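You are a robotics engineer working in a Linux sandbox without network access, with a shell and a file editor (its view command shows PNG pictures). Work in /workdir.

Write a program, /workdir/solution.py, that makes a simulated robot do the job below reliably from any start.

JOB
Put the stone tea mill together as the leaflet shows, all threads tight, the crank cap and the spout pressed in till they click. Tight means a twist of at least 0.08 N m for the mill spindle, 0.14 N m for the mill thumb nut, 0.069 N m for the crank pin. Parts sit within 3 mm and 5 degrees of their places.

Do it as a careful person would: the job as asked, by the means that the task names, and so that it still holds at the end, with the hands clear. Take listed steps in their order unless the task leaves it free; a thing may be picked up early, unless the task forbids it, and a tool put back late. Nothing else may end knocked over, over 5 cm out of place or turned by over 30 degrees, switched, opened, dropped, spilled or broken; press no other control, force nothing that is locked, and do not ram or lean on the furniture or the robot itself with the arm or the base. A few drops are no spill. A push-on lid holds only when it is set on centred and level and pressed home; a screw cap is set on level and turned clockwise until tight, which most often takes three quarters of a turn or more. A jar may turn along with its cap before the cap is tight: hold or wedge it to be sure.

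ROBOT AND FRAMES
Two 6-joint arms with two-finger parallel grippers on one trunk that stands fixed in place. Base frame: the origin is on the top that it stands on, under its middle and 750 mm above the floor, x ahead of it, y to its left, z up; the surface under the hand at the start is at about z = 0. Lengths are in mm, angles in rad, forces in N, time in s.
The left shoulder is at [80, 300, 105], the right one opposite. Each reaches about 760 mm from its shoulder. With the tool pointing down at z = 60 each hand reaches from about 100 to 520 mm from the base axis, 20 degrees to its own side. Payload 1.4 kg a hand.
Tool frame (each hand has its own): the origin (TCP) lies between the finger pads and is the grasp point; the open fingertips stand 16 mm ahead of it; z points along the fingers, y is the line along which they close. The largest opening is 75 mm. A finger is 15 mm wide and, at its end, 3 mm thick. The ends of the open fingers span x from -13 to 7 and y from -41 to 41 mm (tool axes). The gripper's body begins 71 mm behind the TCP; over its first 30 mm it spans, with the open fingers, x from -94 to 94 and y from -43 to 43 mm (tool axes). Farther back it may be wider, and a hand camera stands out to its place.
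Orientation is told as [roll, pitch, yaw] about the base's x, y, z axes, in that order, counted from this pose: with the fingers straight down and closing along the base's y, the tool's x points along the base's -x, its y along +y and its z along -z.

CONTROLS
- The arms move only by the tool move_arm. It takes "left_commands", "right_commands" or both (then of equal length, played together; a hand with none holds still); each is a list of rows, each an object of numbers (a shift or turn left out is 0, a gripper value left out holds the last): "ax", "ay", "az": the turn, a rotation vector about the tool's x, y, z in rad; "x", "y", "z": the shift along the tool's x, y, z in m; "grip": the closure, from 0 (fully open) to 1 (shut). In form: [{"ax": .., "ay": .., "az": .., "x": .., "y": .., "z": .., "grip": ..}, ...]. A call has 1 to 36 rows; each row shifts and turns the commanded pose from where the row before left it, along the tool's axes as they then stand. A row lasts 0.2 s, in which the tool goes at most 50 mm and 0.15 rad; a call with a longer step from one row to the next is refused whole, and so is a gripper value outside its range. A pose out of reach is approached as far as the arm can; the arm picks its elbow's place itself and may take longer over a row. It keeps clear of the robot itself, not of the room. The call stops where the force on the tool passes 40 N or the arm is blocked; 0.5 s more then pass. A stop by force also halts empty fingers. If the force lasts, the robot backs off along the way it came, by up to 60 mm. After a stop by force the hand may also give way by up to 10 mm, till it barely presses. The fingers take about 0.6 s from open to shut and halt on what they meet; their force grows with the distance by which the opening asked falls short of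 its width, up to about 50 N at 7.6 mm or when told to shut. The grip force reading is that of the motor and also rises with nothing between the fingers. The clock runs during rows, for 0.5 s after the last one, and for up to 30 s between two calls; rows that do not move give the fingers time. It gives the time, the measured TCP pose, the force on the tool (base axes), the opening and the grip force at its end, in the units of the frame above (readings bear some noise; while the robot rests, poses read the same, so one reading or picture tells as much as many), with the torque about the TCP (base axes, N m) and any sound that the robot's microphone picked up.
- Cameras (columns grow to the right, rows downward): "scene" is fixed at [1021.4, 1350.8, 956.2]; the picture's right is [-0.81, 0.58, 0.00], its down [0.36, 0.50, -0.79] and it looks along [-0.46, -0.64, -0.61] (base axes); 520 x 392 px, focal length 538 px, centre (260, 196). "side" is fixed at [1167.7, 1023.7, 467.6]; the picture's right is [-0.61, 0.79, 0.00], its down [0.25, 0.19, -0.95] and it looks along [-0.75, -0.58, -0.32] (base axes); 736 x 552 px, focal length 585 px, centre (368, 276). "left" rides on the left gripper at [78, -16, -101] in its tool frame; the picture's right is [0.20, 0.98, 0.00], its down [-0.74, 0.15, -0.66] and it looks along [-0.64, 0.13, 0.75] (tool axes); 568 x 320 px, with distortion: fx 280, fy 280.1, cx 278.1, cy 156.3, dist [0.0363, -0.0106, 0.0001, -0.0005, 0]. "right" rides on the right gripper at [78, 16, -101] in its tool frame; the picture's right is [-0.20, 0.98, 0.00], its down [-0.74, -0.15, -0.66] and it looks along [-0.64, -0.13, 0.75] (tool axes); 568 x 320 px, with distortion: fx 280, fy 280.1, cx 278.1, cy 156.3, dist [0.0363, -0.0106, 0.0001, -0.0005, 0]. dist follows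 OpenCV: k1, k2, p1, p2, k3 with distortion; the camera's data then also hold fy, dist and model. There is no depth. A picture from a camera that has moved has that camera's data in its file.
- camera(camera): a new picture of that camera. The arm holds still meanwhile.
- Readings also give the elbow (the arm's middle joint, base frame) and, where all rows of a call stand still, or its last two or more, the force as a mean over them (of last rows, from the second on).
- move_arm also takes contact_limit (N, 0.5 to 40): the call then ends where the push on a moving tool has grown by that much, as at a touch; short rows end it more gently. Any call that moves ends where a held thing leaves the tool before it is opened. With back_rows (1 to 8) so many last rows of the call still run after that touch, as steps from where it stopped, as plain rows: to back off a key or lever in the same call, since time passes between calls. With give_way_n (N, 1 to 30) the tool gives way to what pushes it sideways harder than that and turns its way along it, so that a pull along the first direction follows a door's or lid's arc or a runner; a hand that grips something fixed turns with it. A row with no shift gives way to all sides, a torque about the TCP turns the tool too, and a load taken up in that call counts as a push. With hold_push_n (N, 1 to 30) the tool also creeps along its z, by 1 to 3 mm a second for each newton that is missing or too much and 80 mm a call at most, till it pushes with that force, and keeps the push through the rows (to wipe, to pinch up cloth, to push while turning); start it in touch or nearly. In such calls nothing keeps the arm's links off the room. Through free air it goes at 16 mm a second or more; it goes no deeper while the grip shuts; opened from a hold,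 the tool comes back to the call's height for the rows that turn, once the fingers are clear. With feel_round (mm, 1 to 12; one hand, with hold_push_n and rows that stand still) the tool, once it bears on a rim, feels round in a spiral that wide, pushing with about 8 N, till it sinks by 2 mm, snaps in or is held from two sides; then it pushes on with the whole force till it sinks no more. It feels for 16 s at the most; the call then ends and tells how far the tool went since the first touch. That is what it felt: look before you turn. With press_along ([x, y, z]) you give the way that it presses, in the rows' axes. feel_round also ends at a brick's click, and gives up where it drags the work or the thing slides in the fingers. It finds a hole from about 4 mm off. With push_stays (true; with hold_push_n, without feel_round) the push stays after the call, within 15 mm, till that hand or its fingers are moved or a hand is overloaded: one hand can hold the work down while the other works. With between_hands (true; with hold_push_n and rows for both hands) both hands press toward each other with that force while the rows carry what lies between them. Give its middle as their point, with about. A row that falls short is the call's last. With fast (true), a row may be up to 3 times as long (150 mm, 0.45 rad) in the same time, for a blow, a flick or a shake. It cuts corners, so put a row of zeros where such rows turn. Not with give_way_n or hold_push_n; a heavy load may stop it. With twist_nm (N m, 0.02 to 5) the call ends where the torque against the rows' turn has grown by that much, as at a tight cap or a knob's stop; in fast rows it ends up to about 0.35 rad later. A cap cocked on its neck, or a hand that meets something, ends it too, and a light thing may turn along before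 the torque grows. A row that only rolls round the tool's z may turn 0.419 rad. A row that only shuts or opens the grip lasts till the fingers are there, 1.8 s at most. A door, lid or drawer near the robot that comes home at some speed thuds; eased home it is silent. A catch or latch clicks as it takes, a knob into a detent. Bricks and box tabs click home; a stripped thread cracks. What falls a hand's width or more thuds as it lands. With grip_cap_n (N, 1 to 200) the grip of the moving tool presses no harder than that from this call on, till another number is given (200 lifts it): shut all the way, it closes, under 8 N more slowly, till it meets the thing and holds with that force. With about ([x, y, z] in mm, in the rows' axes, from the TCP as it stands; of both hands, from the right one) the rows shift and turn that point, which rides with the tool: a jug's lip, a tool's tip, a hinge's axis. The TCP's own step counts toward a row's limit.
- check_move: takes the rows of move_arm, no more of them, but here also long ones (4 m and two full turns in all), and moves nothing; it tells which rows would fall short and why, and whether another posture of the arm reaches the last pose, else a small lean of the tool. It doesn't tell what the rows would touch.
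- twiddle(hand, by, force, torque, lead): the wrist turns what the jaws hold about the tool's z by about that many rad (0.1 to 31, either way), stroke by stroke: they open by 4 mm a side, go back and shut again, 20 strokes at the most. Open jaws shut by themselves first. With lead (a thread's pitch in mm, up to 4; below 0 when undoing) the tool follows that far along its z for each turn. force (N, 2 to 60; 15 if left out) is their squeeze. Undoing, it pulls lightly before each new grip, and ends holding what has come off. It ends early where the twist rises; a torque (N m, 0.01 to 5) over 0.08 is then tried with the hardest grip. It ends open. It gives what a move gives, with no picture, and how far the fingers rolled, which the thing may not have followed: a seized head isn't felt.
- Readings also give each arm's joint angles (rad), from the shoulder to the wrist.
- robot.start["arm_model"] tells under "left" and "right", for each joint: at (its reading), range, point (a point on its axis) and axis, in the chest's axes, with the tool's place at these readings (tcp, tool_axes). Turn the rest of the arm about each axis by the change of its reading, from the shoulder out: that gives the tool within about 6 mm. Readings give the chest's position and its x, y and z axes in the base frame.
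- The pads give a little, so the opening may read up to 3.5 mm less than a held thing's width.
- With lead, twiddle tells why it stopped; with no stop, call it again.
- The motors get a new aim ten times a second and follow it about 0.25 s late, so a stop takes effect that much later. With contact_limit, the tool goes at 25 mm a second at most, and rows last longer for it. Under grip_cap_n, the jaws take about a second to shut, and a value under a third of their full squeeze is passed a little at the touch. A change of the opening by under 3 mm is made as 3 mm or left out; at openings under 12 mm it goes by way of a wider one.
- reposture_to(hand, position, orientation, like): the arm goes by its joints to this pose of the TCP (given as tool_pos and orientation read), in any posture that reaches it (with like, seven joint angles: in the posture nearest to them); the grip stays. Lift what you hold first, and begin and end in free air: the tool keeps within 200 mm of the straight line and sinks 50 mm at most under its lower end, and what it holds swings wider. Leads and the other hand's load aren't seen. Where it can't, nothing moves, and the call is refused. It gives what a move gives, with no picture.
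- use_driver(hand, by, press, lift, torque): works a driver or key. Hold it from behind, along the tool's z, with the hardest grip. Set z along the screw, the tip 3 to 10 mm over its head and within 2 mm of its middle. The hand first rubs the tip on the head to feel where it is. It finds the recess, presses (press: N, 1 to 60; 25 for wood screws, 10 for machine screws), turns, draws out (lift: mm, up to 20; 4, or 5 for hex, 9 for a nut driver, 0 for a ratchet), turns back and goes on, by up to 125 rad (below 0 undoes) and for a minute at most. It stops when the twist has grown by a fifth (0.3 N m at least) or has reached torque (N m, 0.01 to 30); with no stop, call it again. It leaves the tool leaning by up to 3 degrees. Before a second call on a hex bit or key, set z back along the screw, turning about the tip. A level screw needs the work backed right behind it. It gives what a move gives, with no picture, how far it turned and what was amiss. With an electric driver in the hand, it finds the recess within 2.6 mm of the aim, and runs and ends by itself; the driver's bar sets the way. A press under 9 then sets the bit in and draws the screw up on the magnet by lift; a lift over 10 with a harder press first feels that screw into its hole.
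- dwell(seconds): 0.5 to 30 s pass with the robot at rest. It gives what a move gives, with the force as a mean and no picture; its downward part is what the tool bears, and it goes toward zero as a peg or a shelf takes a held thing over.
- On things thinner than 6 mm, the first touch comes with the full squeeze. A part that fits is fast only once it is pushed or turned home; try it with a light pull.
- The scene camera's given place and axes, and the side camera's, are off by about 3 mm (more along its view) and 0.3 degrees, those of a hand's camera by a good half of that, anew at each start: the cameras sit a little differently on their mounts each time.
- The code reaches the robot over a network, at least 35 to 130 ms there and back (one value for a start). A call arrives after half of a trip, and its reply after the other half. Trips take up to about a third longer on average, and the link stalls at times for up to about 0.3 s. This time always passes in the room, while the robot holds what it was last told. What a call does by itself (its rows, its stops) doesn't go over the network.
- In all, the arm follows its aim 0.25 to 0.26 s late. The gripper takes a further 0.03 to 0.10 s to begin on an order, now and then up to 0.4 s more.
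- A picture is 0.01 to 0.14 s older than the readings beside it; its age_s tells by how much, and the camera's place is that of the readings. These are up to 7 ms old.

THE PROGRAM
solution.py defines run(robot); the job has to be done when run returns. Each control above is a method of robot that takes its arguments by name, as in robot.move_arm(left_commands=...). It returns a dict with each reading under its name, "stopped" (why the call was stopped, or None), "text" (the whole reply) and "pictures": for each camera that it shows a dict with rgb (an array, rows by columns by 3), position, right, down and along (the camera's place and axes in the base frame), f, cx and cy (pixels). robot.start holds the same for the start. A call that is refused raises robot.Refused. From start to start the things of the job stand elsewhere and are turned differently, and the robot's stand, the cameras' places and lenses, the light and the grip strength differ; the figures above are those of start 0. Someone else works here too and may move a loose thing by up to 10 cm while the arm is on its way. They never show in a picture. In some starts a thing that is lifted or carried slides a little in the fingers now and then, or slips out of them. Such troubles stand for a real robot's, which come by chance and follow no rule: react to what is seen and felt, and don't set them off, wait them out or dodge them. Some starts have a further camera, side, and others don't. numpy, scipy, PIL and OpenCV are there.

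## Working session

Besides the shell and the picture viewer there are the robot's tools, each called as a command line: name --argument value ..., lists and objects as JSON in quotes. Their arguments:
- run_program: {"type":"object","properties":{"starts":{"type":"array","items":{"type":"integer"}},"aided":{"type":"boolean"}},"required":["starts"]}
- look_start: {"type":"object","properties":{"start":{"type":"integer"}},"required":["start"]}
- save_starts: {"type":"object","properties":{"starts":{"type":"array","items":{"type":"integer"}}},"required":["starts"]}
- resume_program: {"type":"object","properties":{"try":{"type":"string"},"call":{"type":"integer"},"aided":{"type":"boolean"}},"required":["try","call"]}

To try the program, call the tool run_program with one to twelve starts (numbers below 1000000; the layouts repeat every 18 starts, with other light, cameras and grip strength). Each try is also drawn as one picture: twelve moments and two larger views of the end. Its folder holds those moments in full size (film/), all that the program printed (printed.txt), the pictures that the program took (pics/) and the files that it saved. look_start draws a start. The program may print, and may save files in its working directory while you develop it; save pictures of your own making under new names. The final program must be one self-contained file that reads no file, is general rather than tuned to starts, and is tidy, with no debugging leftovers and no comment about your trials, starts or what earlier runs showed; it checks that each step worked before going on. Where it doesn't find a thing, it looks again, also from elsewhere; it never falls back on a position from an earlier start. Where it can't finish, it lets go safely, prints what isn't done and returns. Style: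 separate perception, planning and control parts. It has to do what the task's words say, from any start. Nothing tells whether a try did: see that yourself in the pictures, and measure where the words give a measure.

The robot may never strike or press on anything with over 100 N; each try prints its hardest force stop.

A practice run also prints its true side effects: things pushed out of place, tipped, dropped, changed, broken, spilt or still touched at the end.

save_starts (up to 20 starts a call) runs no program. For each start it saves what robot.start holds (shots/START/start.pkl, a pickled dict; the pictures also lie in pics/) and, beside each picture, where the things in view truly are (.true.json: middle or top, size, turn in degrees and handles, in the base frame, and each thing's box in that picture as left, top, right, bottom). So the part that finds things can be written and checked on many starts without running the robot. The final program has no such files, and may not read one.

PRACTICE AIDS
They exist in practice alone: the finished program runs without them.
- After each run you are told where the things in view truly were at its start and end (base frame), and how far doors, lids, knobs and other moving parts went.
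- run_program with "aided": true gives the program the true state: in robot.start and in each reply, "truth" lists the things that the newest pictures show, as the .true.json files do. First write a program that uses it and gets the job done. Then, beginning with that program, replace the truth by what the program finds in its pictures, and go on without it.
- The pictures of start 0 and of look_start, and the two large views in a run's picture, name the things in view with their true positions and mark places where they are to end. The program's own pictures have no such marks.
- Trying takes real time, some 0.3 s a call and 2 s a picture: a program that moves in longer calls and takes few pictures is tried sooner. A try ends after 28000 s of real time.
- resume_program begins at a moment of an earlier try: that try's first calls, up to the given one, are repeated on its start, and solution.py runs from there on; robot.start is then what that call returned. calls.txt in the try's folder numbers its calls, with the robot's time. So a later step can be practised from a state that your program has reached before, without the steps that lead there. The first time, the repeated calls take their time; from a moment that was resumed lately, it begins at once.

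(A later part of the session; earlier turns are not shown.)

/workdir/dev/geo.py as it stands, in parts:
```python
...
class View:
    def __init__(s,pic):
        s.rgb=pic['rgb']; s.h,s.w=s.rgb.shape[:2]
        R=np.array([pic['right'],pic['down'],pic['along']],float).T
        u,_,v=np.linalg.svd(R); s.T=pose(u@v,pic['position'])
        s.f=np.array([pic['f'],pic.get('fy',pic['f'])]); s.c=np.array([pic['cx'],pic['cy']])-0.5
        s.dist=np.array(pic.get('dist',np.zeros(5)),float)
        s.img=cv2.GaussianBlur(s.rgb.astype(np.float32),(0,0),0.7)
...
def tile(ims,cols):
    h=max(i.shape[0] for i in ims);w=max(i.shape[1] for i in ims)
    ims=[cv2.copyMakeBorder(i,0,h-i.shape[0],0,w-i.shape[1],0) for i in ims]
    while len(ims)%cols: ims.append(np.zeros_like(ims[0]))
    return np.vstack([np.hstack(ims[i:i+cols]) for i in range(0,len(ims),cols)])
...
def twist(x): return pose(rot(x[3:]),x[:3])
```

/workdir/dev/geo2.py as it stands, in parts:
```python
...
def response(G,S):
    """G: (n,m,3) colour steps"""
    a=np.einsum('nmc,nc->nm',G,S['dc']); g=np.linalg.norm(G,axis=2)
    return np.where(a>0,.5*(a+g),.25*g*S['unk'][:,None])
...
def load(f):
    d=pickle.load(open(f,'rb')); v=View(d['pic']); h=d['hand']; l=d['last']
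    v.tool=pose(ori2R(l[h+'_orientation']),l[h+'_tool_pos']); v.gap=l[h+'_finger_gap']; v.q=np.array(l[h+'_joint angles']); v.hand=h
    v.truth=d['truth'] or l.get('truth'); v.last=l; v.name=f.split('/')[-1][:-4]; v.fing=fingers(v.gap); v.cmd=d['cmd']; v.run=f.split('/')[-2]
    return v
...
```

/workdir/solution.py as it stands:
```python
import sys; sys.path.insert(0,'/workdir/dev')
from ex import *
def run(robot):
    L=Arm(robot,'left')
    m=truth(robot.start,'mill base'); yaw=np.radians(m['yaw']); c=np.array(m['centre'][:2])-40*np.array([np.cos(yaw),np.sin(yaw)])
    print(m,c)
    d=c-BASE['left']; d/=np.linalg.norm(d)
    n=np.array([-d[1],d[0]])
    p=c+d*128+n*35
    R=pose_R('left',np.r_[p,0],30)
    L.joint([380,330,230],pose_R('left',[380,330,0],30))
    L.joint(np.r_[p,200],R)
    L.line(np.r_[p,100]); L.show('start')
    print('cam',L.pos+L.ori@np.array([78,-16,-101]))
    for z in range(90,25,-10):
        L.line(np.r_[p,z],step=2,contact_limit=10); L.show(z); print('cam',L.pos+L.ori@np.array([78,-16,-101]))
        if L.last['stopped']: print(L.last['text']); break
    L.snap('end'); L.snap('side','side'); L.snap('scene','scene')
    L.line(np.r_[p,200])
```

```bash
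mkdir -p /workdir/src; cd /workdir/src
cat > 00_head.py <<'E'
"""Assemble the stone tea mill in the leaflet's order.

Perception fits edge models of the parts to the pictures and keeps one Kalman estimate of all poses and
of the arms' own errors. Planning picks an arm, a lean and a clear path for each step. Control moves,
feels and checks. Lengths are in mm, angles in rad, forces in N.
"""
import itertools
from dataclasses import dataclass

import cv2
import numpy as np
from scipy.spatial import ConvexHull
from scipy.spatial.transform import Rotation

UP = np.array([0.0, 0.0, 1.0])
DOWN = np.diag([-1.0, 1.0, -1.0])
DEG = np.pi / 180


class Trouble(Exception):
    """A step did not go as it should."""
E
cat > 10_geometry.py <<'E'
# ======================================================================================================
# Geometry
# ======================================================================================================

def turn(vector):
    return Rotation.from_rotvec(np.asarray(vector, float)).as_matrix()


def turn_vector(matrix):
    return Rotation.from_matrix(matrix).as_rotvec()


def pose(axes=None, place=(0, 0, 0)):
    result = np.eye(4)
    result[:3, 3] = place
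    if axes is not None:
        result[:3, :3] = axes
    return result


def shift(x=0.0, y=0.0, z=0.0):
    return pose(None, (x, y, z))


def upright(x=0.0, y=0.0, z=0.0, yaw=0.0):
    return pose(turn(UP * yaw), (x, y, z))


def nudge(twist):
    return pose(turn(twist[3:]), twist[:3])


def inverse(frame):
    return pose(frame[:3, :3].T, -frame[:3, :3].T @ frame[:3, 3])


def carry(frame, points):
    return np.asarray(points, float) @ frame[:3, :3].T + frame[:3, 3]


def adjoint(frame):
    """The matrix that takes a twist (shift, turn) in this frame to one about the base's origin."""
    axes = frame[:3, :3]
    return np.block([[axes, np.cross(frame[:3, 3], axes.T).T], [np.zeros((3, 3)), axes]])


def blend(start, end, share):
    axes = turn(share * turn_vector(end[:3, :3] @ start[:3, :3].T)) @ start[:3, :3]
    return pose(axes, start[:3, 3] + share * (end[:3, 3] - start[:3, 3]))


def separation(start, end):
    """The distance and the angle between two poses."""
    return (np.linalg.norm(end[:3, 3] - start[:3, 3]),
            np.linalg.norm(turn_vector(start[:3, :3].T @ end[:3, :3])))


def straight(start, end, step=30.0, angle=0.12):
    """Poses along the straight way from start (left out) to end."""
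    length, swing = separation(start, end)
    count = int(max(1, np.ceil(length / step), np.ceil(swing / angle)))
    return [blend(start, end, k / count) for k in range(1, count + 1)]


def yaw_of(frame):
    return np.arctan2(frame[1, 0] - frame[0, 1], frame[0, 0] + frame[1, 1])


def tilt_of(frame):
    return np.arccos(np.clip(frame[2, 2], -1, 1))


def wrap(angle):
    return (angle + np.pi) % (2 * np.pi) - np.pi


def unit(vectors):
    return vectors / (np.linalg.norm(vectors, axis=-1, keepdims=True) + 1e-12)


def line_points(start, end, step):
    """Points spread along a line, with its direction at each."""
    count = max(1, int(np.linalg.norm(end - start) / step + 0.37))
    shares = (np.arange(count) + 0.5) / count
    return start + shares[:, None] * (end - start), np.tile(unit(end - start), (count, 1))


class Lathe:
    """A turned solid, given by its (radius, height) profile from the foot up the outside.

    rings and sides pick the profile's corners and stretches that show as edges, tints overrides the colour
    of single stretches, and gap leaves out the rings' sector around +x.
    """

    def __init__(self, colour, profile, rings=None, sides=None, at=(0, 0), gap=0.0, tints=None, shiny=False):
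        self.profile = np.array(profile, float)
        self.at = np.array([*at, 0.0])
        self.gap, self.shiny = gap, shiny
        steps = np.diff(self.profile, axis=0)
        self.rising = np.flatnonzero(steps[:, 1] > 0)
        self.rings = np.flatnonzero(self.profile[:, 0] > 0) if rings is None else rings
        self.sides = self.rising if sides is None else sides
        shade = np.where(steps[:, 1] < 0, 0.3, 0.55)
        light = shade + (1 - shade) * np.maximum(-unit(steps)[:, 0], 0)
        self.colours = light[:, None] * np.array(colour, float)
        for index, tint in (tints or {}).items():
            self.colours[index] = tint

    def curves(self, eye, step):
        """The edges as seen from eye, each as points and tangents."""
        for radius, height in self.profile[self.rings]:
            count = max(12, int(2 * np.pi * radius / step))
            angles = (np.arange(count) + 0.5) * 2 * np.pi / count - np.pi
            angles = angles[np.abs(angles) >= self.gap]
            cos, sin = np.cos(angles), np.sin(angles)
            yield np.c_[radius * cos, radius * sin, height + 0 * cos] + self.at, np.c_[-sin, cos, 0 * cos]
        x, y, z = eye - self.at
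        for index in self.sides:
            (r0, z0), (r1, z1) = self.profile[index:index + 2]
            cosine = (r0 - (r1 - r0) / (z1 - z0) * (z0 - z)) / max(np.hypot(x, y), 1e-6)
            if abs(cosine) < 0.98:
                for angle in np.arctan2(y, x) + np.arccos(cosine) * np.array([1, -1]):
                    out = np.array([np.cos(angle), np.sin(angle), 0])
                    yield line_points(self.at + r0 * out + z0 * UP, self.at + r1 * out + z1 * UP, step)

    def hit(self, eye, rays):
        """How far along each ray the surface is met, and its colour there."""
        x, y, z = eye - self.at
        rise = np.where(np.abs(rays[:, 2]) < 1e-9, 1e-9, rays[:, 2])
        flat, mixed, square = rays[:, 0] ** 2 + rays[:, 1] ** 2, x * rays[:, 0] + y * rays[:, 1], x * x + y * y
        reach = np.full((len(self.profile) - 1, len(rays)), np.inf)
        for index, ((r0, z0), (r1, z1)) in enumerate(zip(self.profile, self.profile[1:])):
            if z0 == z1:
                t = (z0 - z) / rise
                r2 = square + t * (2 * mixed + t * flat)
                reach[index] = np.where((t > 0) & ((r2 - r0 * r0) * (r2 - r1 * r1) <= 0), t, np.inf)
                continue
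            slope = (r1 - r0) / (z1 - z0)
            radius = r0 + slope * (z - z0)
            a, b = flat - (slope * rise) ** 2, mixed - radius * slope * rise
            a = np.where(np.abs(a) < 1e-9, 1e-9, a)
            disc = b * b - a * (square - radius ** 2)
            root = np.sqrt(np.maximum(disc, 0))
            for t in ((-b - root) / a, (-b + root) / a):
                height = z + t * rise
                met = (disc > 0) & (t > 0) & ((height - z0) * (height - z1) <= 0)
                reach[index] = np.where(met, np.minimum(reach[index], t), reach[index])
        return reach.min(0), self.colours[reach.argmin(0)]

    def distance(self, points):
        """How far each point lies outside the solid's envelope."""
        radial = np.hypot(points[..., 0] - self.at[0], points[..., 1] - self.at[1])
        result = np.full(radial.shape, np.inf)
        for index in self.rising:
            (r0, z0), (r1, z1) = self.profile[index:index + 2]
            out, over = radial - max(r0, r1), np.maximum(z0 - points[..., 2], points[..., 2] - z1)
            result = np.minimum(result, np.where((out > 0) & (over > 0), np.hypot(out, over),
                                                 np.maximum(out, over)))
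        return result


class Hull:
    """A convex solid, given by its corners; lines picks the pairs of them that show as edges."""

    shiny = False

    def __init__(self, colour, corners, lines=()):
        self.corners, self.lines = np.array(corners, float), lines
        self.planes = np.unique(np.round(ConvexHull(self.corners).equations, 6), axis=0)
        self.colours = (0.55 + 0.45 * np.maximum(self.planes[:, 2], 0))[:, None] * np.array(colour, float)

    def curves(self, eye, step):
        return (line_points(self.corners[a], self.corners[b], step) for a, b in self.lines)

    def hit(self, eye, rays):
        facing = rays @ self.planes[:, :3].T
        facing = np.where(np.abs(facing) < 1e-9, 1e-9, facing)
        t = -(self.planes[:, :3] @ eye + self.planes[:, 3]) / facing
        entries = np.where(facing < 0, t, -np.inf)
        entry, leave = entries.max(1), np.where(facing > 0, t, np.inf).min(1)
        return np.where((entry < leave) & (entry > 0), entry, np.inf), self.colours[entries.argmax(1)]

    def distance(self, points):
        return (points @ self.planes[:, :3].T + self.planes[:, 3]).max(-1)


TOP_LINES = ((4, 5), (5, 6), (6, 7), (7, 4))


def box(colour, xs, ys, zs, lines=TOP_LINES):
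    outline = ((xs[0], ys[0]), (xs[1], ys[0]), (xs[1], ys[1]), (xs[0], ys[1]))
    return Hull(colour, [(x, y, z) for z in zs for x, y in outline], lines)
E
cat > 20_models.py <<'E'
# ======================================================================================================
# What the things look like. Each stands on its origin; the mill's origin is under its axis, +x to the bowl.
# ======================================================================================================

STONE, WOOD, BRASS, STEEL = (165, 172, 178), (225, 180, 120), (215, 170, 55), (200, 203, 210)
COPPER, CLAY, ROSEWOOD, CHINA = (205, 105, 50), (175, 105, 90), (150, 80, 70), (205, 208, 200)
BAMBOO, BLACK, PAPER, TABLE = (200, 185, 105), (30, 30, 33), (225, 225, 220), (75, 68, 58)


def spout_wall(side):
    outline = ((-32.5, 0), (32.5, 0), (32.5, 4), (13.7, 18), (-32.5, 18))
    return Hull(BAMBOO, [(x, side * y, z) for y in (8, 11) for x, z in outline],
                ((2, 3), (3, 4), (4, 0), (5, 6), (6, 7), (7, 8), (8, 9), (9, 5), (4, 9)))


SHAPES = {
    "mill base": [
        box(WOOD, (-85, 165), (-82, 82), (0, 16)),
        Lathe(STONE, [(52, 16), (52, 55), (77.5, 61.1), (77.5, 78.2), (70.1, 78.2), (67.4, 66.8), (47.8, 66.8)],
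              rings=[0, 2, 3, 4, 5, 6], sides=[0, 2], gap=0.3, tints={5: (130, 135, 140)}),
        Lathe(STONE, [(47.8, 66.8), (47.8, 98.6), (0, 98.6)], rings=[1]),
        Lathe(STEEL, [(1.85, 98.6), (1.85, 109), (0, 109)], rings=[1], tints={1: (225, 228, 235)}, shiny=True),
        Lathe((175, 135, 85), [(21.3, 16.05), (0, 16.05)], at=(124, 0)),
        box(STONE, (77.5, 87.7), (-13.6, 13.6), (54, 61.9), TOP_LINES[:3])],
    "peg board": [box(WOOD, (-62.3, 62.3), (-97.2, 97.2), (0, 10))],
    "mill spindle": [
        Lathe(STEEL, [(6.85, 0), (6.85, 45), (3, 45), (3, 59.3), (0, 59.3)], rings=[0, 1, 3],
              tints={0: (140, 115, 85), 2: (125, 128, 135)}, shiny=True)],
    "brass sleeve": [
        Lathe(BRASS, [(10.75, 0), (10.75, 39.8), (7.6, 39.8), (7.6, 0)], rings=[0, 1, 2],
              tints={0: (170, 105, 25), 2: (60, 30, 8)}, shiny=True)],
    "runner stone": [
        Lathe(STONE, [(48, 0), (48, 29.1), (46.3, 31.1), (21.3, 31.1)], rings=[0, 1]),
        Lathe(BRASS, [(21.3, 31.1), (21.3, 46), (16.65, 46), (16.65, 31.1), (11.3, 31.1), (11.3, 46), (8.2, 46),
                      (8.2, 0)], rings=[0, 1, 2, 5, 6], sides=[0],
              tints={0: (130, 110, 45), 2: (40, 30, 8), 3: (40, 30, 8), 4: (60, 48, 15), 6: (40, 30, 8)}),
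        box(WOOD, (-93, -47), (-11.7, 11.7), (8.7, 24),
            ((4, 5), (6, 7), (7, 4), (0, 1), (2, 3), (3, 0), (0, 4), (3, 7))),
        Lathe(STEEL, [(1.9, 24), (1.9, 35), (0, 35)], rings=[1], at=(-80.6, 0), tints={1: (235, 238, 245)},
              shiny=True)],
    "mill thumb nut": [
        Lathe(BRASS, [(13, 0), (13, 16.7), (11.7, 17.1), (0, 17.1)], rings=[0, 1],
              tints={0: (140, 85, 20), 1: (215, 175, 60), 2: (225, 190, 70)})],
    "crank pin": [
        Lathe(STEEL, [(9, 0), (9, 12.3), (5.9, 12.3), (5.9, 56.1), (3, 56.1), (3, 65.1), (0, 65.1)],
              tints={0: (140, 115, 85), 2: (140, 115, 85), 4: (130, 115, 100)}, shiny=True)],
    "crank grip": [
        Lathe(ROSEWOOD, [(11.8, 0), (11.8, 44), (6.4, 44), (6.4, 0)], rings=[0, 1, 2], tints={2: (35, 18, 15)})],
    "crank cap": [Lathe(BLACK, [(9.8, 0), (9.8, 10.5), (8.75, 13.6), (6, 16), (0, 16)])],
    "copper hopper": [
        Lathe(COPPER, [(25.4, 0), (25.4, 14.3), (30, 30.8), (30, 50), (26.6, 50), (22.6, 0)], rings=[0, 3, 4],
              tints={4: (55, 18, 6)})],
    "hopper lid": [
        Lathe(CLAY, [(26, 0), (26, 6), (30, 6), (30, 9.5), (9.4, 13.4), (9.4, 28), (6.7, 33), (0, 33)],
              rings=[2, 3, 4, 5])],
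    "powder bowl": [
        Lathe(CHINA, [(19, 0), (22.7, 7.3), (29, 34), (25.6, 34), (17, 5), (0, 5)], rings=[0, 2, 3],
              tints={3: (130, 132, 125), 4: (140, 142, 135)})],
    "powder sieve": [
        Lathe(STEEL, [(24, 0), (24, 14), (29, 14), (29, 18), (26.1, 18), (20, 3), (0, 3)], rings=[3, 4], sides=[2],
              tints={0: (70, 70, 72), 2: (80, 80, 84), 4: (100, 103, 110), 5: (130, 135, 145)}, shiny=True)],
    "bamboo spout": [spout_wall(1), spout_wall(-1),
                     box((165, 150, 85), (-32.5, 32.5), (-8, 8), (0, 4.3), ((5, 6), (7, 4)))],
    "paper cup": [Lathe(PAPER, [(30, 0), (44, 146), (0, 146)], rings=[1])],
}

PEGS = {"brass sleeve": (34, 68, 10), "crank grip": (34, 0, 10), "crank cap": (34, -68, 10),
        "mill spindle": (-34, 68, 10), "crank pin": (-34, 0, 10), "mill thumb nut": (-34, -68, 10)}

# A finger's sections from the tip back, in the tool's frame: z, the span in x, the thickness.
FINGER = np.array([(16, -6, 6, 3), (-12, -29, 7.5, 8), (-35, -53, 9, 16), (-52, -90, 10, 26), (-62, -90, 10, 26)],
                  float)
FULL_GAP = 75.0


def hand_shape(gap, margin=2.0):
    """What the hand hides from its own camera."""
    def section(side, z, x0, x1, thickness):
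        return [(x, side * (gap / 2 + y), z + margin) for x in (x0 - margin, x1 + margin)
                for y in (-margin, thickness + margin)]

    return [box(BLACK, (-90, 22), (-70, 70), (-90, -61), ())] + [
        Hull(BLACK, section(side, *near) + section(side, *far))
        for side in (1, -1) for near, far in zip(FINGER, FINGER[1:])]
E
cat > 25_kinematics.py <<'E'
class Kinematics:
    """One arm's joints: a turn about the vertical, three pitch joints, the wrist's yaw and the roll."""

    def __init__(self, start, side):
        model = start["arm_model"][side]
        used = [i for i, axis in enumerate(model["axis"]) if np.linalg.norm(axis) > 0.5]
        chest = np.array(start["chest position"], float)
        chest[:2] = np.round(chest[:2] / 5) * 5
        self.rest = np.array(model["at"], float)[used]
        self.low, self.high = np.array(model["range"], float)[used].T
        self.points = np.array(model["point"], float)[used] + chest
        self.axes = unit(np.array(model["axis"], float)[used])
        self.tool = pose(Rotation.from_matrix(np.array(model["tool_axes"]).T).as_matrix(), model["tcp"] + chest)
        self.base = self.points[0, :2]
        self.level = np.r_[0, self.rest[1:4], np.pi / 2, 0]
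        self.level[3] -= turn_vector(self.forward(self.level)[0][:3, :3] @ DOWN)[1]
        tool, points, _ = self.forward(self.level)
        wrist = np.array([points[5, 0], points[5, 1], points[4, 2]])
        self.wrist = carry(inverse(tool), wrist)
        plane = [complex(p[0] - self.base[0], p[2]) for p in (*points[1:4], wrist)]
        self.shoulder, self.links = plane[0], np.diff(plane)

    def forward(self, angles):
        """The tool's pose, and a point on each joint's axis with its direction."""
        frame, points, axes = np.eye(4), [], []
        for point, axis, swing in zip(self.points, self.axes, turn(self.axes * (angles - self.rest)[:, None])):
            points.append(carry(frame, point))
            axes.append(frame[:3, :3] @ axis)
            frame = frame @ pose(swing, point - swing @ point)
        return frame @ self.tool, np.array(points), np.array(axes)

    def solve(self, tool):
        """The joint angles for a pose, and by how much they stay within their ranges (below 0: they don't)."""
        x, y, z = carry(tool, self.wrist) - (*self.base, 0)
        heading = np.arctan2(y, x)
        m = turn(-heading * UP) @ tool[:3, :3] @ DOWN
        pitch, yaw, roll = np.arctan2(m[0, 2], m[2, 2]), -np.arcsin(np.clip(m[1, 2], -1, 1)), np.arctan2(*m[1, :2])
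        upper, fore, neck = self.links
        span = complex(np.hypot(x, y), z) - neck * np.exp(-1j * pitch) - self.shoulder
        cosine = (abs(span) ** 2 - abs(upper) ** 2 - abs(fore) ** 2) / (2 * abs(upper) * abs(fore))
        elbow = np.angle(fore / upper) + np.arccos(np.clip(cosine, -1, 1))
        shoulder = -np.angle(span / (upper + fore * np.exp(-1j * elbow)))
        angles = self.level + (-heading, shoulder, elbow, pitch - shoulder - elbow, yaw, roll)
        return angles, min((angles - self.low).min(), (self.high - angles).min(), 3 * (1 - abs(cosine)))
E
cat > 30_perception.py <<'E'
# ======================================================================================================
# Perception
# ======================================================================================================

class Filter:
    """One Gaussian over all that is uncertain: the arms' errors, the cameras' mounts, the things' poses."""

    def __init__(self):
        self.mean, self.cov = np.zeros(0), np.zeros((0, 0))

    def add(self, sigmas):
        block = slice(len(self.mean), len(self.mean) + len(sigmas))
        self.mean, self.cov = np.pad(self.mean, (0, len(sigmas))), np.pad(self.cov, (0, len(sigmas)))
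        self.renew(block, sigmas)
        return block

    def renew(self, block, sigmas, rows=None):
        """Start a block anew, as the given combination of the present errors plus noise."""
        rows = np.zeros((len(sigmas), len(self.mean))) if rows is None else rows
        shared = rows @ self.cov
        self.mean[block] = 0
        self.cov[block, :], self.cov[:, block] = shared, shared.T
        self.cov[block, block] = shared @ rows.T + np.diag(np.square(sigmas))

    def loosen(self, block, sigmas, keep=1.0):
        """Let a block fade by the factor keep and take on noise."""
        keep = np.broadcast_to(keep, len(sigmas))
        self.mean[block] *= keep
        self.cov[block, :] *= keep[:, None]
        self.cov[:, block] *= keep
        self.cov[block, block] += np.diag(np.square(sigmas))


def spread(across, along, tilt, yaw):
    """The sigmas of a pose's six errors."""
    return np.array([across, across, along, tilt, tilt, yaw], float)


class Frame:
    """Something with an uncertain pose, which rides on its parent (None: the table)."""

    def __init__(self, estimate):
        self.estimate, self.block = estimate, estimate.add(np.zeros(6))
        self.parent, self.nominal = None, None

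    @property
    def local(self):
        return self.nominal @ nudge(self.estimate.mean[self.block])

    @property
    def pose(self):
        return self.local if self.parent is None else self.parent.pose @ self.local

    def slopes(self):
        """How the pose moves with each entry of the filter, as twists about the base's origin."""
        rows = np.zeros((6, len(self.estimate.mean))) if self.parent is None else self.parent.slopes()
        rows[:, self.block] += adjoint(self.pose)
        return rows

    def put(self, parent, local, sigmas):
        self.parent, self.nominal = parent, local
        self.estimate.renew(self.block, sigmas)

    def hand_to(self, parent, sigmas):
        """Ride on another parent from now on, keeping what is known."""
        here, rows = self.pose, self.slopes() - (0 if parent is None else parent.slopes())
        self.parent, self.nominal = parent, here if parent is None else inverse(parent.pose) @ here
        self.estimate.renew(self.block, sigmas, adjoint(inverse(here)) @ rows)

    def loosen(self, sigmas):
        self.estimate.loosen(self.block, sigmas)


class Thing(Frame):
    def __init__(self, estimate, name):
        super().__init__(estimate)
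        self.name, self.shape = name, SHAPES[name]

    @property
    def known(self):
        return self.nominal is not None


class Tool:
    """Where a hand truly is: its reading, put right by the joints' offsets, sag and play, and the stand."""

    PLAY = np.array([0.002, 0.0015, 0.0015, 0.0015, 0.002, 0.003])
    parent = None

    def __init__(self, estimate, kinematics, reading):
        self.estimate, self.kinematics = estimate, kinematics
        self.stand = estimate.add(spread(5, 5, 0.008, 0.008))
        self.joints = estimate.add([0.03] * 6 + [0.02] * 3 + [0.006] * 3)
        self.play = estimate.add(self.PLAY)
        self.reading, self.angles = reading, kinematics.solve(reading)[0]
        self.load = 0.0

    def read(self, reading):
        angles = self.kinematics.solve(reading)[0]
        keep = np.exp(-np.abs(angles - self.angles) / 0.04)
        self.estimate.loosen(self.play, self.PLAY * np.sqrt(1 - keep ** 2), keep)
        self.reading, self.angles = reading, angles

    def _layout(self, angles):
        """The joints' twists, and how each joint's error follows from the filter's entries."""
        tool, points, axes = self.kinematics.forward(angles)
        levers = np.cross(tool[:3, 3] - points, -UP)
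        sag = np.diag((levers * axes).sum(1) / 400)[:, 1:4]
        return tool, np.c_[np.cross(points, axes), axes].T, np.c_[np.eye(6), sag, sag * self.load]

    def _error(self, angles):
        tool, _, mix = self._layout(angles)
        mean = self.estimate.mean
        bent = self.kinematics.forward(angles + mix @ mean[self.joints] + mean[self.play])[0]
        base = shift(*self.kinematics.base)
        return base @ nudge(mean[self.stand]) @ inverse(base) @ bent @ inverse(tool)

    @property
    def pose(self):
        return self._error(self.angles) @ self.reading

    def slopes(self):
        _, twists, mix = self._layout(self.angles)
        rows = np.zeros((6, len(self.estimate.mean)))
        rows[:, self.stand] = adjoint(shift(*self.kinematics.base))
        rows[:, self.joints], rows[:, self.play] = twists @ mix, twists
        return rows

    def reading_for(self, true_pose, rounds=3):
        """What the readings will be when the hand is truly at this pose."""
        reading = true_pose
        for _ in range(rounds):
            reading = inverse(self._error(self.kinematics.solve(reading)[0])) @ true_pose
        return reading


def picture_pose(picture):
    axes = np.array([picture["right"], picture["down"], picture["along"]], float).T
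    return pose(Rotation.from_matrix(axes).as_matrix(), picture["position"])


class View:
    """A picture with its lens, the camera's frame and the hand in front of it, if any."""

    def __init__(self, picture, camera, gap=None):
        self.rgb = picture["rgb"]
        self.image = cv2.GaussianBlur(self.rgb.astype(np.float32), (0, 0), 0.7)
        self.size = np.array(self.rgb.shape[1::-1])
        self.focal = np.array([picture["f"], picture.get("fy", picture["f"])], float)
        self.centre = np.array([picture["cx"], picture["cy"]]) - 0.5
        self.lens = np.array(picture.get("dist", np.zeros(5)), float)
        self.camera = camera
        self.hand = None if gap is None else hand_shape(gap)

    def project(self, points):
        """The pixels of points given in the camera's frame."""
        x, y = np.moveaxis(points[..., :2] / np.maximum(points[..., 2:], 1.0), -1, 0)
        k1, k2, p1, p2, k3 = self.lens
        r2 = np.minimum(x * x + y * y, 2.5)
        gain = 1 + r2 * (k1 + r2 * (k2 + r2 * k3))
        bent = x * gain + 2 * p1 * x * y + p2 * (r2 + 2 * x * x), y * gain + p1 * (r2 + 2 * y * y) + 2 * p2 * x * y
        return np.stack(bent, -1) * self.focal + self.centre

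    def rays(self, pixels):
        """The directions of pixels in the camera's frame."""
        matrix = np.array([[self.focal[0], 0, self.centre[0]], [0, self.focal[1], self.centre[1]], [0, 0, 1]])
        flat = cv2.undistortPoints(np.array(pixels, float).reshape(-1, 1, 2), matrix, self.lens)[:, 0]
        return np.c_[flat, np.ones(len(flat))]

    def inside(self, pixels, margin=3):
        return ((pixels > margin) & (pixels < self.size - 1 - margin)).all(-1)

    def read(self, pixels):
        """The colours at a 2-D array of pixels."""
        pixels = pixels.astype(np.float32)
        return cv2.remap(self.image, pixels[..., 0], pixels[..., 1], cv2.INTER_LINEAR,
                         borderMode=cv2.BORDER_REPLICATE)


def cast(bodies, eye, rays):
    """For each ray: how far it gets among the (shape, pose) bodies, the colour it meets and the body's number."""
    reach, owner = np.full(len(rays), np.inf), np.full(len(rays), -1)
    colour = np.tile(np.array(TABLE, float), (len(rays), 1))
    for number, (shape, frame) in enumerate(bodies):
        local_eye, local_rays = carry(inverse(frame), eye), rays @ frame[:3, :3]
        for solid in shape:
            t, met = solid.hit(local_eye, local_rays)
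            nearer = t < reach
            reach[nearer], colour[nearer], owner[nearer] = t[nearer], met[nearer], number
    return reach, colour, owner


class Edges:
    """The points at which a shape should show edges in a view, and the step in colour expected at each."""

    def __init__(self, view, camera, shape, frame, bodies, mask=None, spacing=5.0):
        """bodies holds all that stands in the view, the shape too; mask is a body that only hides."""
        eye, to_camera = camera[:3, 3], inverse(camera)
        step = spacing * max(np.linalg.norm(frame[:3, 3] - eye), 100) / view.focal[0]
        local_eye = carry(inverse(frame), eye)
        curves = [(*curve, solid.shiny) for solid in shape for curve in solid.curves(local_eye, step)]
        counts = [len(curve[0]) for curve in curves]
        points = carry(frame, np.vstack([curve[0] for curve in curves]))
        seen = carry(to_camera, points)
        pixels = view.project(seen)
        index = np.flatnonzero((seen[:, 2] > 20) & view.inside(pixels))
        points, pixels = points[index], pixels[index]
        tangents = np.vstack([curve[1] for curve in curves])[index] @ frame[:3, :3].T

        rays = points - eye
        length = np.linalg.norm(rays, axis=1, keepdims=True)
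        across = unit(np.cross(rays, tangents))
        aside = across * 1.2 * length / view.focal[0]
        bodies = bodies + ([mask] if mask else [])
        reach, colour, owner = cast(bodies, eye, np.vstack([rays, rays + aside, rays - aside]))
        reach, colour, owner = reach.reshape(3, -1), np.sqrt(colour).reshape(3, -1, 3), owner.reshape(3, -1)
        change = colour[1] - colour[2]
        good = (reach[0] > 1 - 2 / length[:, 0]) & (np.linalg.norm(change, axis=1) > 1)
        if mask:
            good &= (owner != len(bodies) - 1).all(0)

        normals = unit(view.project(carry(to_camera, points + 0.5 * tangents)) - pixels) @ [[0, 1], [-1, 0]]
        scale = ((view.project(carry(to_camera, points + 0.1 * across)) - pixels) * normals).sum(1)[:, None] / 0.1
        pull = across * np.abs(scale)
        self.pixels, self.normals = pixels[good], (normals * np.sign(scale))[good]
        self.slopes = np.c_[pull, np.cross(points, pull)][good]
        self.change = unit(change)[good]
        self.curve = np.repeat(np.arange(len(curves)), counts)[index][good]
        shiny = np.repeat([curve[2] for curve in curves], counts)[index]
        self.doubt = np.maximum(0.5 * shiny, 0.25 * (owner[1:] < 0).any(0))[good]

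    def __len__(self):
        return len(self.pixels)

    def measure(self, view, sigma, offset=(0, 0)):
        """How far along its normal each edge truly lies, and how clearly it shows (0 to 1)."""
        half = np.ceil(min(2.5 * sigma + 1, 10))
        steps = np.arange(-half - 1, half + 1.01, 0.5)
        line = (self.pixels + offset)[:, None] + steps[:, None] * self.normals[:, None]
        along = (self.normals @ [[0, 1], [-1, 0]])[:, None]
        colours = sum(view.read(line + a * along) for a in (-1.2, 0, 1.2)) / 3
        change = colours[:, 2:] - colours[:, :-2]
        agreed, size = np.einsum("nmc,nc->nm", change, self.change), np.linalg.norm(change, axis=2)
        strength = np.maximum(np.where(agreed > 0, (agreed + size) / 2, 0), size * self.doubt[:, None])
        before, middle, after = strength[:, :-2], strength[:, 1:-1], strength[:, 2:]
        peaks = np.where((middle > before) & (middle >= after) & (middle > 3), middle, 0)
        places = steps[2:-2] + 0.25 * (before - after) / np.minimum(before - 2 * middle + after, -1e-6) * (peaks > 0)
        best = np.arange(len(self)), (np.tanh(peaks / 25) / (1 + (places / (2 * sigma)) ** 2)).argmax(1)
        return places[best], np.tanh(peaks[best] / 15)

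    def information(self, misses, weights):
        """The normal equations for the shape's twist; each curve may lie a little off as a whole."""
        weighted = self.slopes * weights[:, None]
        matrix, vector = weighted.T @ self.slopes, weighted.T @ misses
        for curve in np.unique(self.curve):
            own = self.curve == curve
            total, slope = weights[own].sum() + 1 / 0.25 ** 2, weighted[own].sum(0)
            matrix -= np.outer(slope, slope) / total
            vector -= slope * (weights[own] @ misses[own]) / total
        return matrix, vector

    def scores(self, view, radius, most=120):
        """How well the edges match the picture at each shift of up to radius pixels."""
        if not hasattr(view, "gradients"):
            view.gradients = [cv2.Sobel(view.image, cv2.CV_32F, *order, scale=1 / 8) for order in ((1, 0), (0, 1))]
        total = np.zeros((2 * radius + 1, 2 * radius + 1), np.float32)
        chosen = np.linspace(0, len(self) - 1, min(most, len(self))).astype(int)
        for i in chosen:
            low = np.round(self.pixels[i]).astype(int) - radius
            (x0, y0), (x1, y1) = np.maximum(low, 0), np.minimum(low + 2 * radius + 1, view.size)
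            gx, gy = (g[y0:y1, x0:x1] @ self.change[i].astype(np.float32) for g in view.gradients)
            nx, ny = self.normals[i].tolist()
            across = nx * gx + ny * gy
            strength = np.maximum(across, -self.doubt[i] * across) - np.abs(ny * gx - nx * gy)
            total[y0 - low[1]:y1 - low[1], x0 - low[0]:x1 - low[0]] += np.tanh(np.maximum(strength, 0) / 8)
        return total / len(chosen)


class Scene:
    """The things on the table, and their fitting to pictures."""

    FLOOR = spread(0.1, 0.1, 0.002, 0.002)

    def __init__(self):
        self.estimate = Filter()
        self.things = {name: Thing(self.estimate, name) for name in SHAPES}

    def __getitem__(self, name):
        return self.things[name]

    def edges(self, view, things, spacing=5.0):
        camera = view.camera.pose
        frames = {thing: thing.pose for thing in self.things.values() if thing.known}
        bodies = {thing: (thing.shape, frame) for thing, frame in frames.items()
                  if thing in things or self._in_view(view, camera, frame)}
        mask = view.hand and (view.hand, view.camera.parent.pose)
        return {thing: Edges(view, camera, *bodies[thing], list(bodies.values()), mask, spacing) for thing in things}

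    @staticmethod
    def _in_view(view, camera, frame):
        seen = carry(inverse(camera), frame[:3, 3])
        return np.linalg.norm(seen) < 200 or (seen[2] > 0 and view.inside(view.project(seen), -100))

    def observe(self, view, things, least=0.4):
        """Fit things to a picture. Return the share of matched edges of those that showed enough of them;
        the estimate takes in only the things whose share is at least as asked."""
        estimate, shares = self.estimate, {}
        prior = estimate.mean.copy()
        edges = {thing: e for thing, e in self.edges(view, things).items() if len(e) >= 12}
        starts = {thing: self._first_guess(view, thing, e) for thing, e in edges.items()}
        while edges:
            cov, found = self._fit(view, edges, starts, prior)
            shares.update(found)
            worst = min(found, key=found.get)
            if found[worst] >= least:
                estimate.cov = cov
                break
            estimate.mean = prior.copy()
            del edges[worst]
        return shares

    def _first_guess(self, view, thing, edges):
        """A thing's likely shift in the picture, and how many pixels its edges may be off from there."""
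        slopes = edges.slopes @ (thing.slopes() - view.camera.slopes())
        sigma = np.sqrt(np.percentile(((slopes @ self.estimate.cov) * slopes).sum(1), 85))
        if sigma < 2:
            return np.zeros(2), max(sigma, 0.8)
        radius = int(min(3 * sigma, 70))
        scores = cv2.GaussianBlur(edges.scores(view, radius), (0, 0), 1.0 if sigma < 8 else 1.5)
        grid = np.mgrid[-radius:radius + 1, -radius:radius + 1]
        scores *= 1 - 0.02 * (grid ** 2).sum(0) / sigma ** 2
        best = np.unravel_index(scores.argmax(), scores.shape)
        return np.array(best[::-1], float) - radius, min(1 + sigma / 5, 3.0)

    def _fit(self, view, edges, starts, prior):
        """An iterated Kalman update. It moves the mean and returns the new covariance and the shares."""
        estimate, things = self.estimate, list(edges)
        rounds = 6 if max(sigma for _, sigma in starts.values()) > 1.5 else 4
        for step in range(rounds):
            edges = self.edges(view, things) if step else edges
            size, shares = 6 * len(things), {}
            matrix, floor, vector = np.zeros((size, size)), np.zeros((size, size)), np.zeros(size)
            for number, thing in enumerate(things):
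                offset, sigma = starts[thing]
                offset, sigma = offset * (step == 0), sigma * (0.45 / sigma) ** (step / (rounds - 1))
                if len(edges[thing]) < 6:
                    shares[thing] = 0.0
                    continue
                misses, clarity = edges[thing].measure(view, sigma, offset)
                weights = clarity / (sigma ** 2 + misses ** 2)
                own = slice(6 * number, 6 * number + 6)
                matrix[own, own], vector[own] = edges[thing].information(misses + edges[thing].normals @ offset,
                                                                         weights)
                root = adjoint(thing.pose) * self.FLOOR
                floor[own, own] = root @ root.T
                shares[thing] = float(np.mean((clarity > 0) & (np.abs(misses) < 0.9)))
            camera = view.camera.slopes()
            rows = np.vstack([thing.slopes() - camera for thing in things])
            shared = estimate.cov @ rows.T
            gain = shared @ np.linalg.inv(np.eye(size) + matrix @ (rows @ shared + floor))
            estimate.mean = prior + gain @ (vector + matrix @ rows @ (estimate.mean - prior))
        cov = estimate.cov - gain @ matrix @ shared.T
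        return (cov + cov.T) / 2, shares
E
cat > 50_control.py <<'E'
# ======================================================================================================
# Control
# ======================================================================================================

class Arm:
    """One arm. Goals are true poses; the commands and readings behind them stay in here."""

    def __init__(self, robot, side, scene):
        self.robot, self.side, self.scene = robot, side, scene
        self.reply = robot.start
        self.kinematics = Kinematics(robot.start, side)
        self.command = self._reading()
        self.tool = Tool(scene.estimate, self.kinematics, self.command)
        self.mount = inverse(self.command) @ picture_pose(robot.start["pictures"][side])
        self.camera = Frame(scene.estimate)
        self.camera.put(self.tool, self.mount, spread(1.8, 2.5, 0.004, 0.004))

    def sense(self, name):
        return np.array(self.reply[f"{self.side}_{name}"], float)

    def _reading(self):
        return pose(Rotation.from_euler("xyz", self.sense("orientation")).as_matrix() @ DOWN, self.sense("tool_pos"))

    @property
    def pose(self):
        return self.tool.pose

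    @property
    def gap(self):
        return float(self.sense("finger_gap"))

    def _take(self, reply):
        self.reply = reply
        self.tool.read(self._reading())

    def rows(self, commands, start=None):
        rows = []
        for before, after in zip([self.command if start is None else start] + commands, commands):
            step = inverse(before) @ after
            values = np.r_[step[:3, 3] / 1000, turn_vector(step[:3, :3])]
            rows.append(dict(zip(("x", "y", "z", "ax", "ay", "az"), values.tolist())))
        return rows

    def play(self, commands, gaps=None, **options):
        """Send commanded poses, with finger openings by row number. Return why it stopped early, or None."""
        for first in range(0, len(commands), 36):
            batch = commands[first:first + 36]
            rows = self.rows(batch)
            for number, gap in (gaps or {}).items():
                if first <= number < first + 36:
                    rows[number - first]["grip"] = float(np.clip(1 - gap / FULL_GAP, 0, 1))
            self._take(self.robot.move_arm(**{f"{self.side}_commands": rows}, **options))
            self.command = batch[-1]
            if self.reply["stopped"] or "out of reach" in self.reply["text"]:
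                self.command = self.tool.reading
                return self.reply["stopped"] or "out of reach"
        return None

    def grip(self, gap, **options):
        self.play([self.command], {0: gap}, **options)

    def go(self, goal, step=30.0, **options):
        """Move straight to a pose."""
        return self.play(straight(self.command, self.tool.reading_for(goal), step), **options)

    def trim(self, goal, step=30.0, **options):
        """Move straight to a pose, allowing for the present lag of the arm behind its command."""
        reading, wanted = self.tool.reading, self.tool.reading_for(goal)
        command = pose(wanted[:3, :3] @ reading[:3, :3].T @ self.command[:3, :3],
                       self.command[:3, 3] + wanted[:3, 3] - reading[:3, 3])
        return self.play(straight(self.command, command, step), **options)

    def view(self):
        picture = self.robot.camera(camera=self.side)["pictures"][self.side]
        self.tool.read(picture_pose(picture) @ inverse(self.mount))
        return View(picture, self.camera, self.gap)
E
cd ..; cat > build.sh <<'E'
#!/bin/bash
# joins src/ into lib.py (for experiments) ; with "final" also into solution.py
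cd /workdir
python3 - "$@" <<'P'
import glob,sys
text='\n\n\n'.join(open(f).read().strip('\n') for f in sorted(glob.glob('src/*.py')))+'\n'
open('dev/lib.py','w').write(text)
if 'final' in sys.argv: open('solution.py','w').write(text)
P
E
chmod +x build.sh; ./build.sh
cat > tmp/t1.py <<'E'
import sys,pickle,time; sys.path.insert(0,'dev')
from lib import *
np.set_printoptions(precision=3,suppress=True,linewidth=150)
rng=np.random.default_rng(0)
for k in (0,1,7):
  s=pickle.load(open(f'shots/{k}/start.pkl','rb'))
  for h in('left','right'):
    K=Kinematics(s,h); e=[]
    for i in range(200):
        q=K.rest+rng.normal(0,.4,6); q=np.clip(q,K.low+.1,K.high-.1); T=K.forward(q)[0]; q2,m=K.solve(T)
        if m>0: e.append((*separation(K.forward(q2)[0],T),np.abs(q2-q).max()))
    print(k,h,s['chest position'],s['chest axes'],K.base,K.wrist,len(e),np.median(e,0),np.max(e,0))
    T=pose(Rotation.from_euler('xyz',s[h+'_orientation']).as_matrix()@DOWN,s[h+'_tool_pos'])
    print(K.solve(T)[0]-K.rest,(inverse(T)@picture_pose(s['pictures'][h]))[:3,3])
t=time.time()
for i in range(1000): K.solve(T)
print(time.time()-t);t=time.time()
for i in range(1000): K.forward(q)
print(time.time()-t)
E
python3 tmp/t1.py
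```

```text
0 left [0.1, -0.2, 105.0] [[1.0, 0.0, 0.0], [0.0, 1.0, 0.0], [0.0, 0.0, 1.0]] [ 60. 300.] [ -44.096   -0.036 -166.367] 200 [0.008 0.    0.   ] [0.03 0.   0.21]
[ 0.001 -0.001  0.001 -0.001 -0.     0.001] [  77.921  -16.003 -100.587]
0 right [0.1, -0.2, 105.0] [[1.0, 0.0, 0.0], [0.0, 1.0, 0.0], [0.0, 0.0, 1.0]] [  60. -300.] [ -44.015   -0.026 -166.291] 199 [154.661   1.201   1.08 ] [684.206   3.134   2.348]
[-0.016  0.    -0.001  0.     0.017 -0.019] [  78.457   16.153 -100.755]
1 left [0.1, 0.2, 105.0] [[1.0, 0.0, 0.0], [0.0, 1.0, 0.0], [0.0, 0.0, 1.0]] [ 60. 300.] [ -43.941   -0.018 -166.268] 200 [0.019 0.    0.   ] [0.046 0.    0.211]
[-0.     0.001 -0.001  0.001 -0.001 -0.   ] [  78.514  -15.8   -100.041]
1 right [0.1, 0.2, 105.0] [[1.0, 0.0, 0.0], [0.0, 1.0, 0.0], [0.0, 0.0, 1.0]] [  60. -300.] [ -44.055   -0.064 -166.361] 199 [200.189   1.055   0.997] [827.289   2.989   2.423]
[-0.014 -0.001  0.001 -0.001  0.01  -0.014] [  77.825   16.502 -100.307]
7 left [-0.0, -0.0, 104.9] [[1.0, 0.0, 0.0], [0.0, 1.0, 0.0], [0.0, 0.0, 1.0]] [ 60. 300.] [ -43.941   -0.028 -166.268] 199 [0.033 0.    0.   ] [0.052 0.    0.054]
[-0.     0.001 -0.001  0.001 -0.001 -0.001] [  78.115  -15.3   -100.05 ]
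7 right [-0.0, -0.0, 104.9] [[1.0, 0.0, 0.0], [0.0, 1.0, 0.0], [0.0, 0.0, 1.0]] [  60. -300.] [ -43.984   -0.041 -166.273] 198 [178.342   1.09    0.991] [745.941   3.116   2.706]
[-0.013  0.001 -0.002  0.001  0.009 -0.013] [  77.733   16.802 -100.472]
0.05942654609680176
0.0978391170501709
```

```bash
cd /workdir; python3 - <<'E'
import re
f='src/25_kinematics.py'; s=open(f).read()
s=s.replace('''        chest = np.array(start["chest position"], float)
        chest[:2] = np.round(chest[:2] / 5) * 5
''','''        chest = np.array(start["chest position"], float)
''')
s=s.replace('''        tool, points, _ = self.forward(self.level)
''','''        tool, points, axes = self.forward(self.level)
        self.signs = np.sign(axes[range(6), (2, 1, 1, 1, 0, 2)])
''')
s=s.replace("angles = self.level + (-heading, shoulder, elbow, pitch - shoulder - elbow, yaw, roll)","angles = self.level + self.signs * (heading, shoulder, elbow, pitch - shoulder - elbow, yaw, roll)")
open(f,'w').write(s)
E
./build.sh; python3 tmp/t1.py
```

```text
0 left [0.1, -0.2, 105.0] [[1.0, 0.0, 0.0], [0.0, 1.0, 0.0], [0.0, 0.0, 1.0]] [ 60.1 299.8] [ -44.096   -0.036 -166.367] 200 [0.008 0.    0.   ] [0.03 0.   0.21]
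[-0.    -0.001  0.002 -0.001 -0.    -0.   ] [  77.921  -16.003 -100.587]
0 right [0.1, -0.2, 105.0] [[1.0, 0.0, 0.0], [0.0, 1.0, 0.0], [0.0, 0.0, 1.0]] [  60.1 -300.2] [ -44.015   -0.026 -166.291] 199 [0.018 0.    0.   ] [0.046 0.    0.   ]
[ 0.001 -0.    -0.    -0.     0.001  0.002] [  78.457   16.153 -100.755]
1 left [0.1, 0.2, 105.0] [[1.0, 0.0, 0.0], [0.0, 1.0, 0.0], [0.0, 0.0, 1.0]] [ 60.1 300.2] [ -43.941   -0.018 -166.268] 200 [0.019 0.    0.   ] [0.046 0.    0.211]
[ 0.     0.    -0.     0.001 -0.001  0.   ] [  78.514  -15.8   -100.041]
1 right [0.1, 0.2, 105.0] [[1.0, 0.0, 0.0], [0.0, 1.0, 0.0], [0.0, 0.0, 1.0]] [  60.1 -299.8] [ -44.055   -0.064 -166.361] 199 [0.068 0.    0.   ] [0.089 0.    0.001]
[-0.    -0.002  0.002 -0.001  0.     0.   ] [  77.825   16.502 -100.307]
7 left [-0.0, -0.0, 104.9] [[1.0, 0.0, 0.0], [0.0, 1.0, 0.0], [0.0, 0.0, 1.0]] [ 60. 300.] [ -43.941   -0.028 -166.268] 199 [0.033 0.    0.   ] [0.052 0.    0.054]
[-0.     0.001 -0.001  0.001 -0.001 -0.001] [  78.115  -15.3   -100.05 ]
7 right [-0.0, -0.0, 104.9] [[1.0, 0.0, 0.0], [0.0, 1.0, 0.0], [0.0, 0.0, 1.0]] [  60. -300.] [ -43.984   -0.041 -166.273] 198 [0.037 0.    0.   ] [0.047 0.    0.21 ]
[ 0.     0.001 -0.002  0.001  0.    -0.   ] [  77.733   16.802 -100.472]
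0.05712437629699707
0.09208250045776367
```

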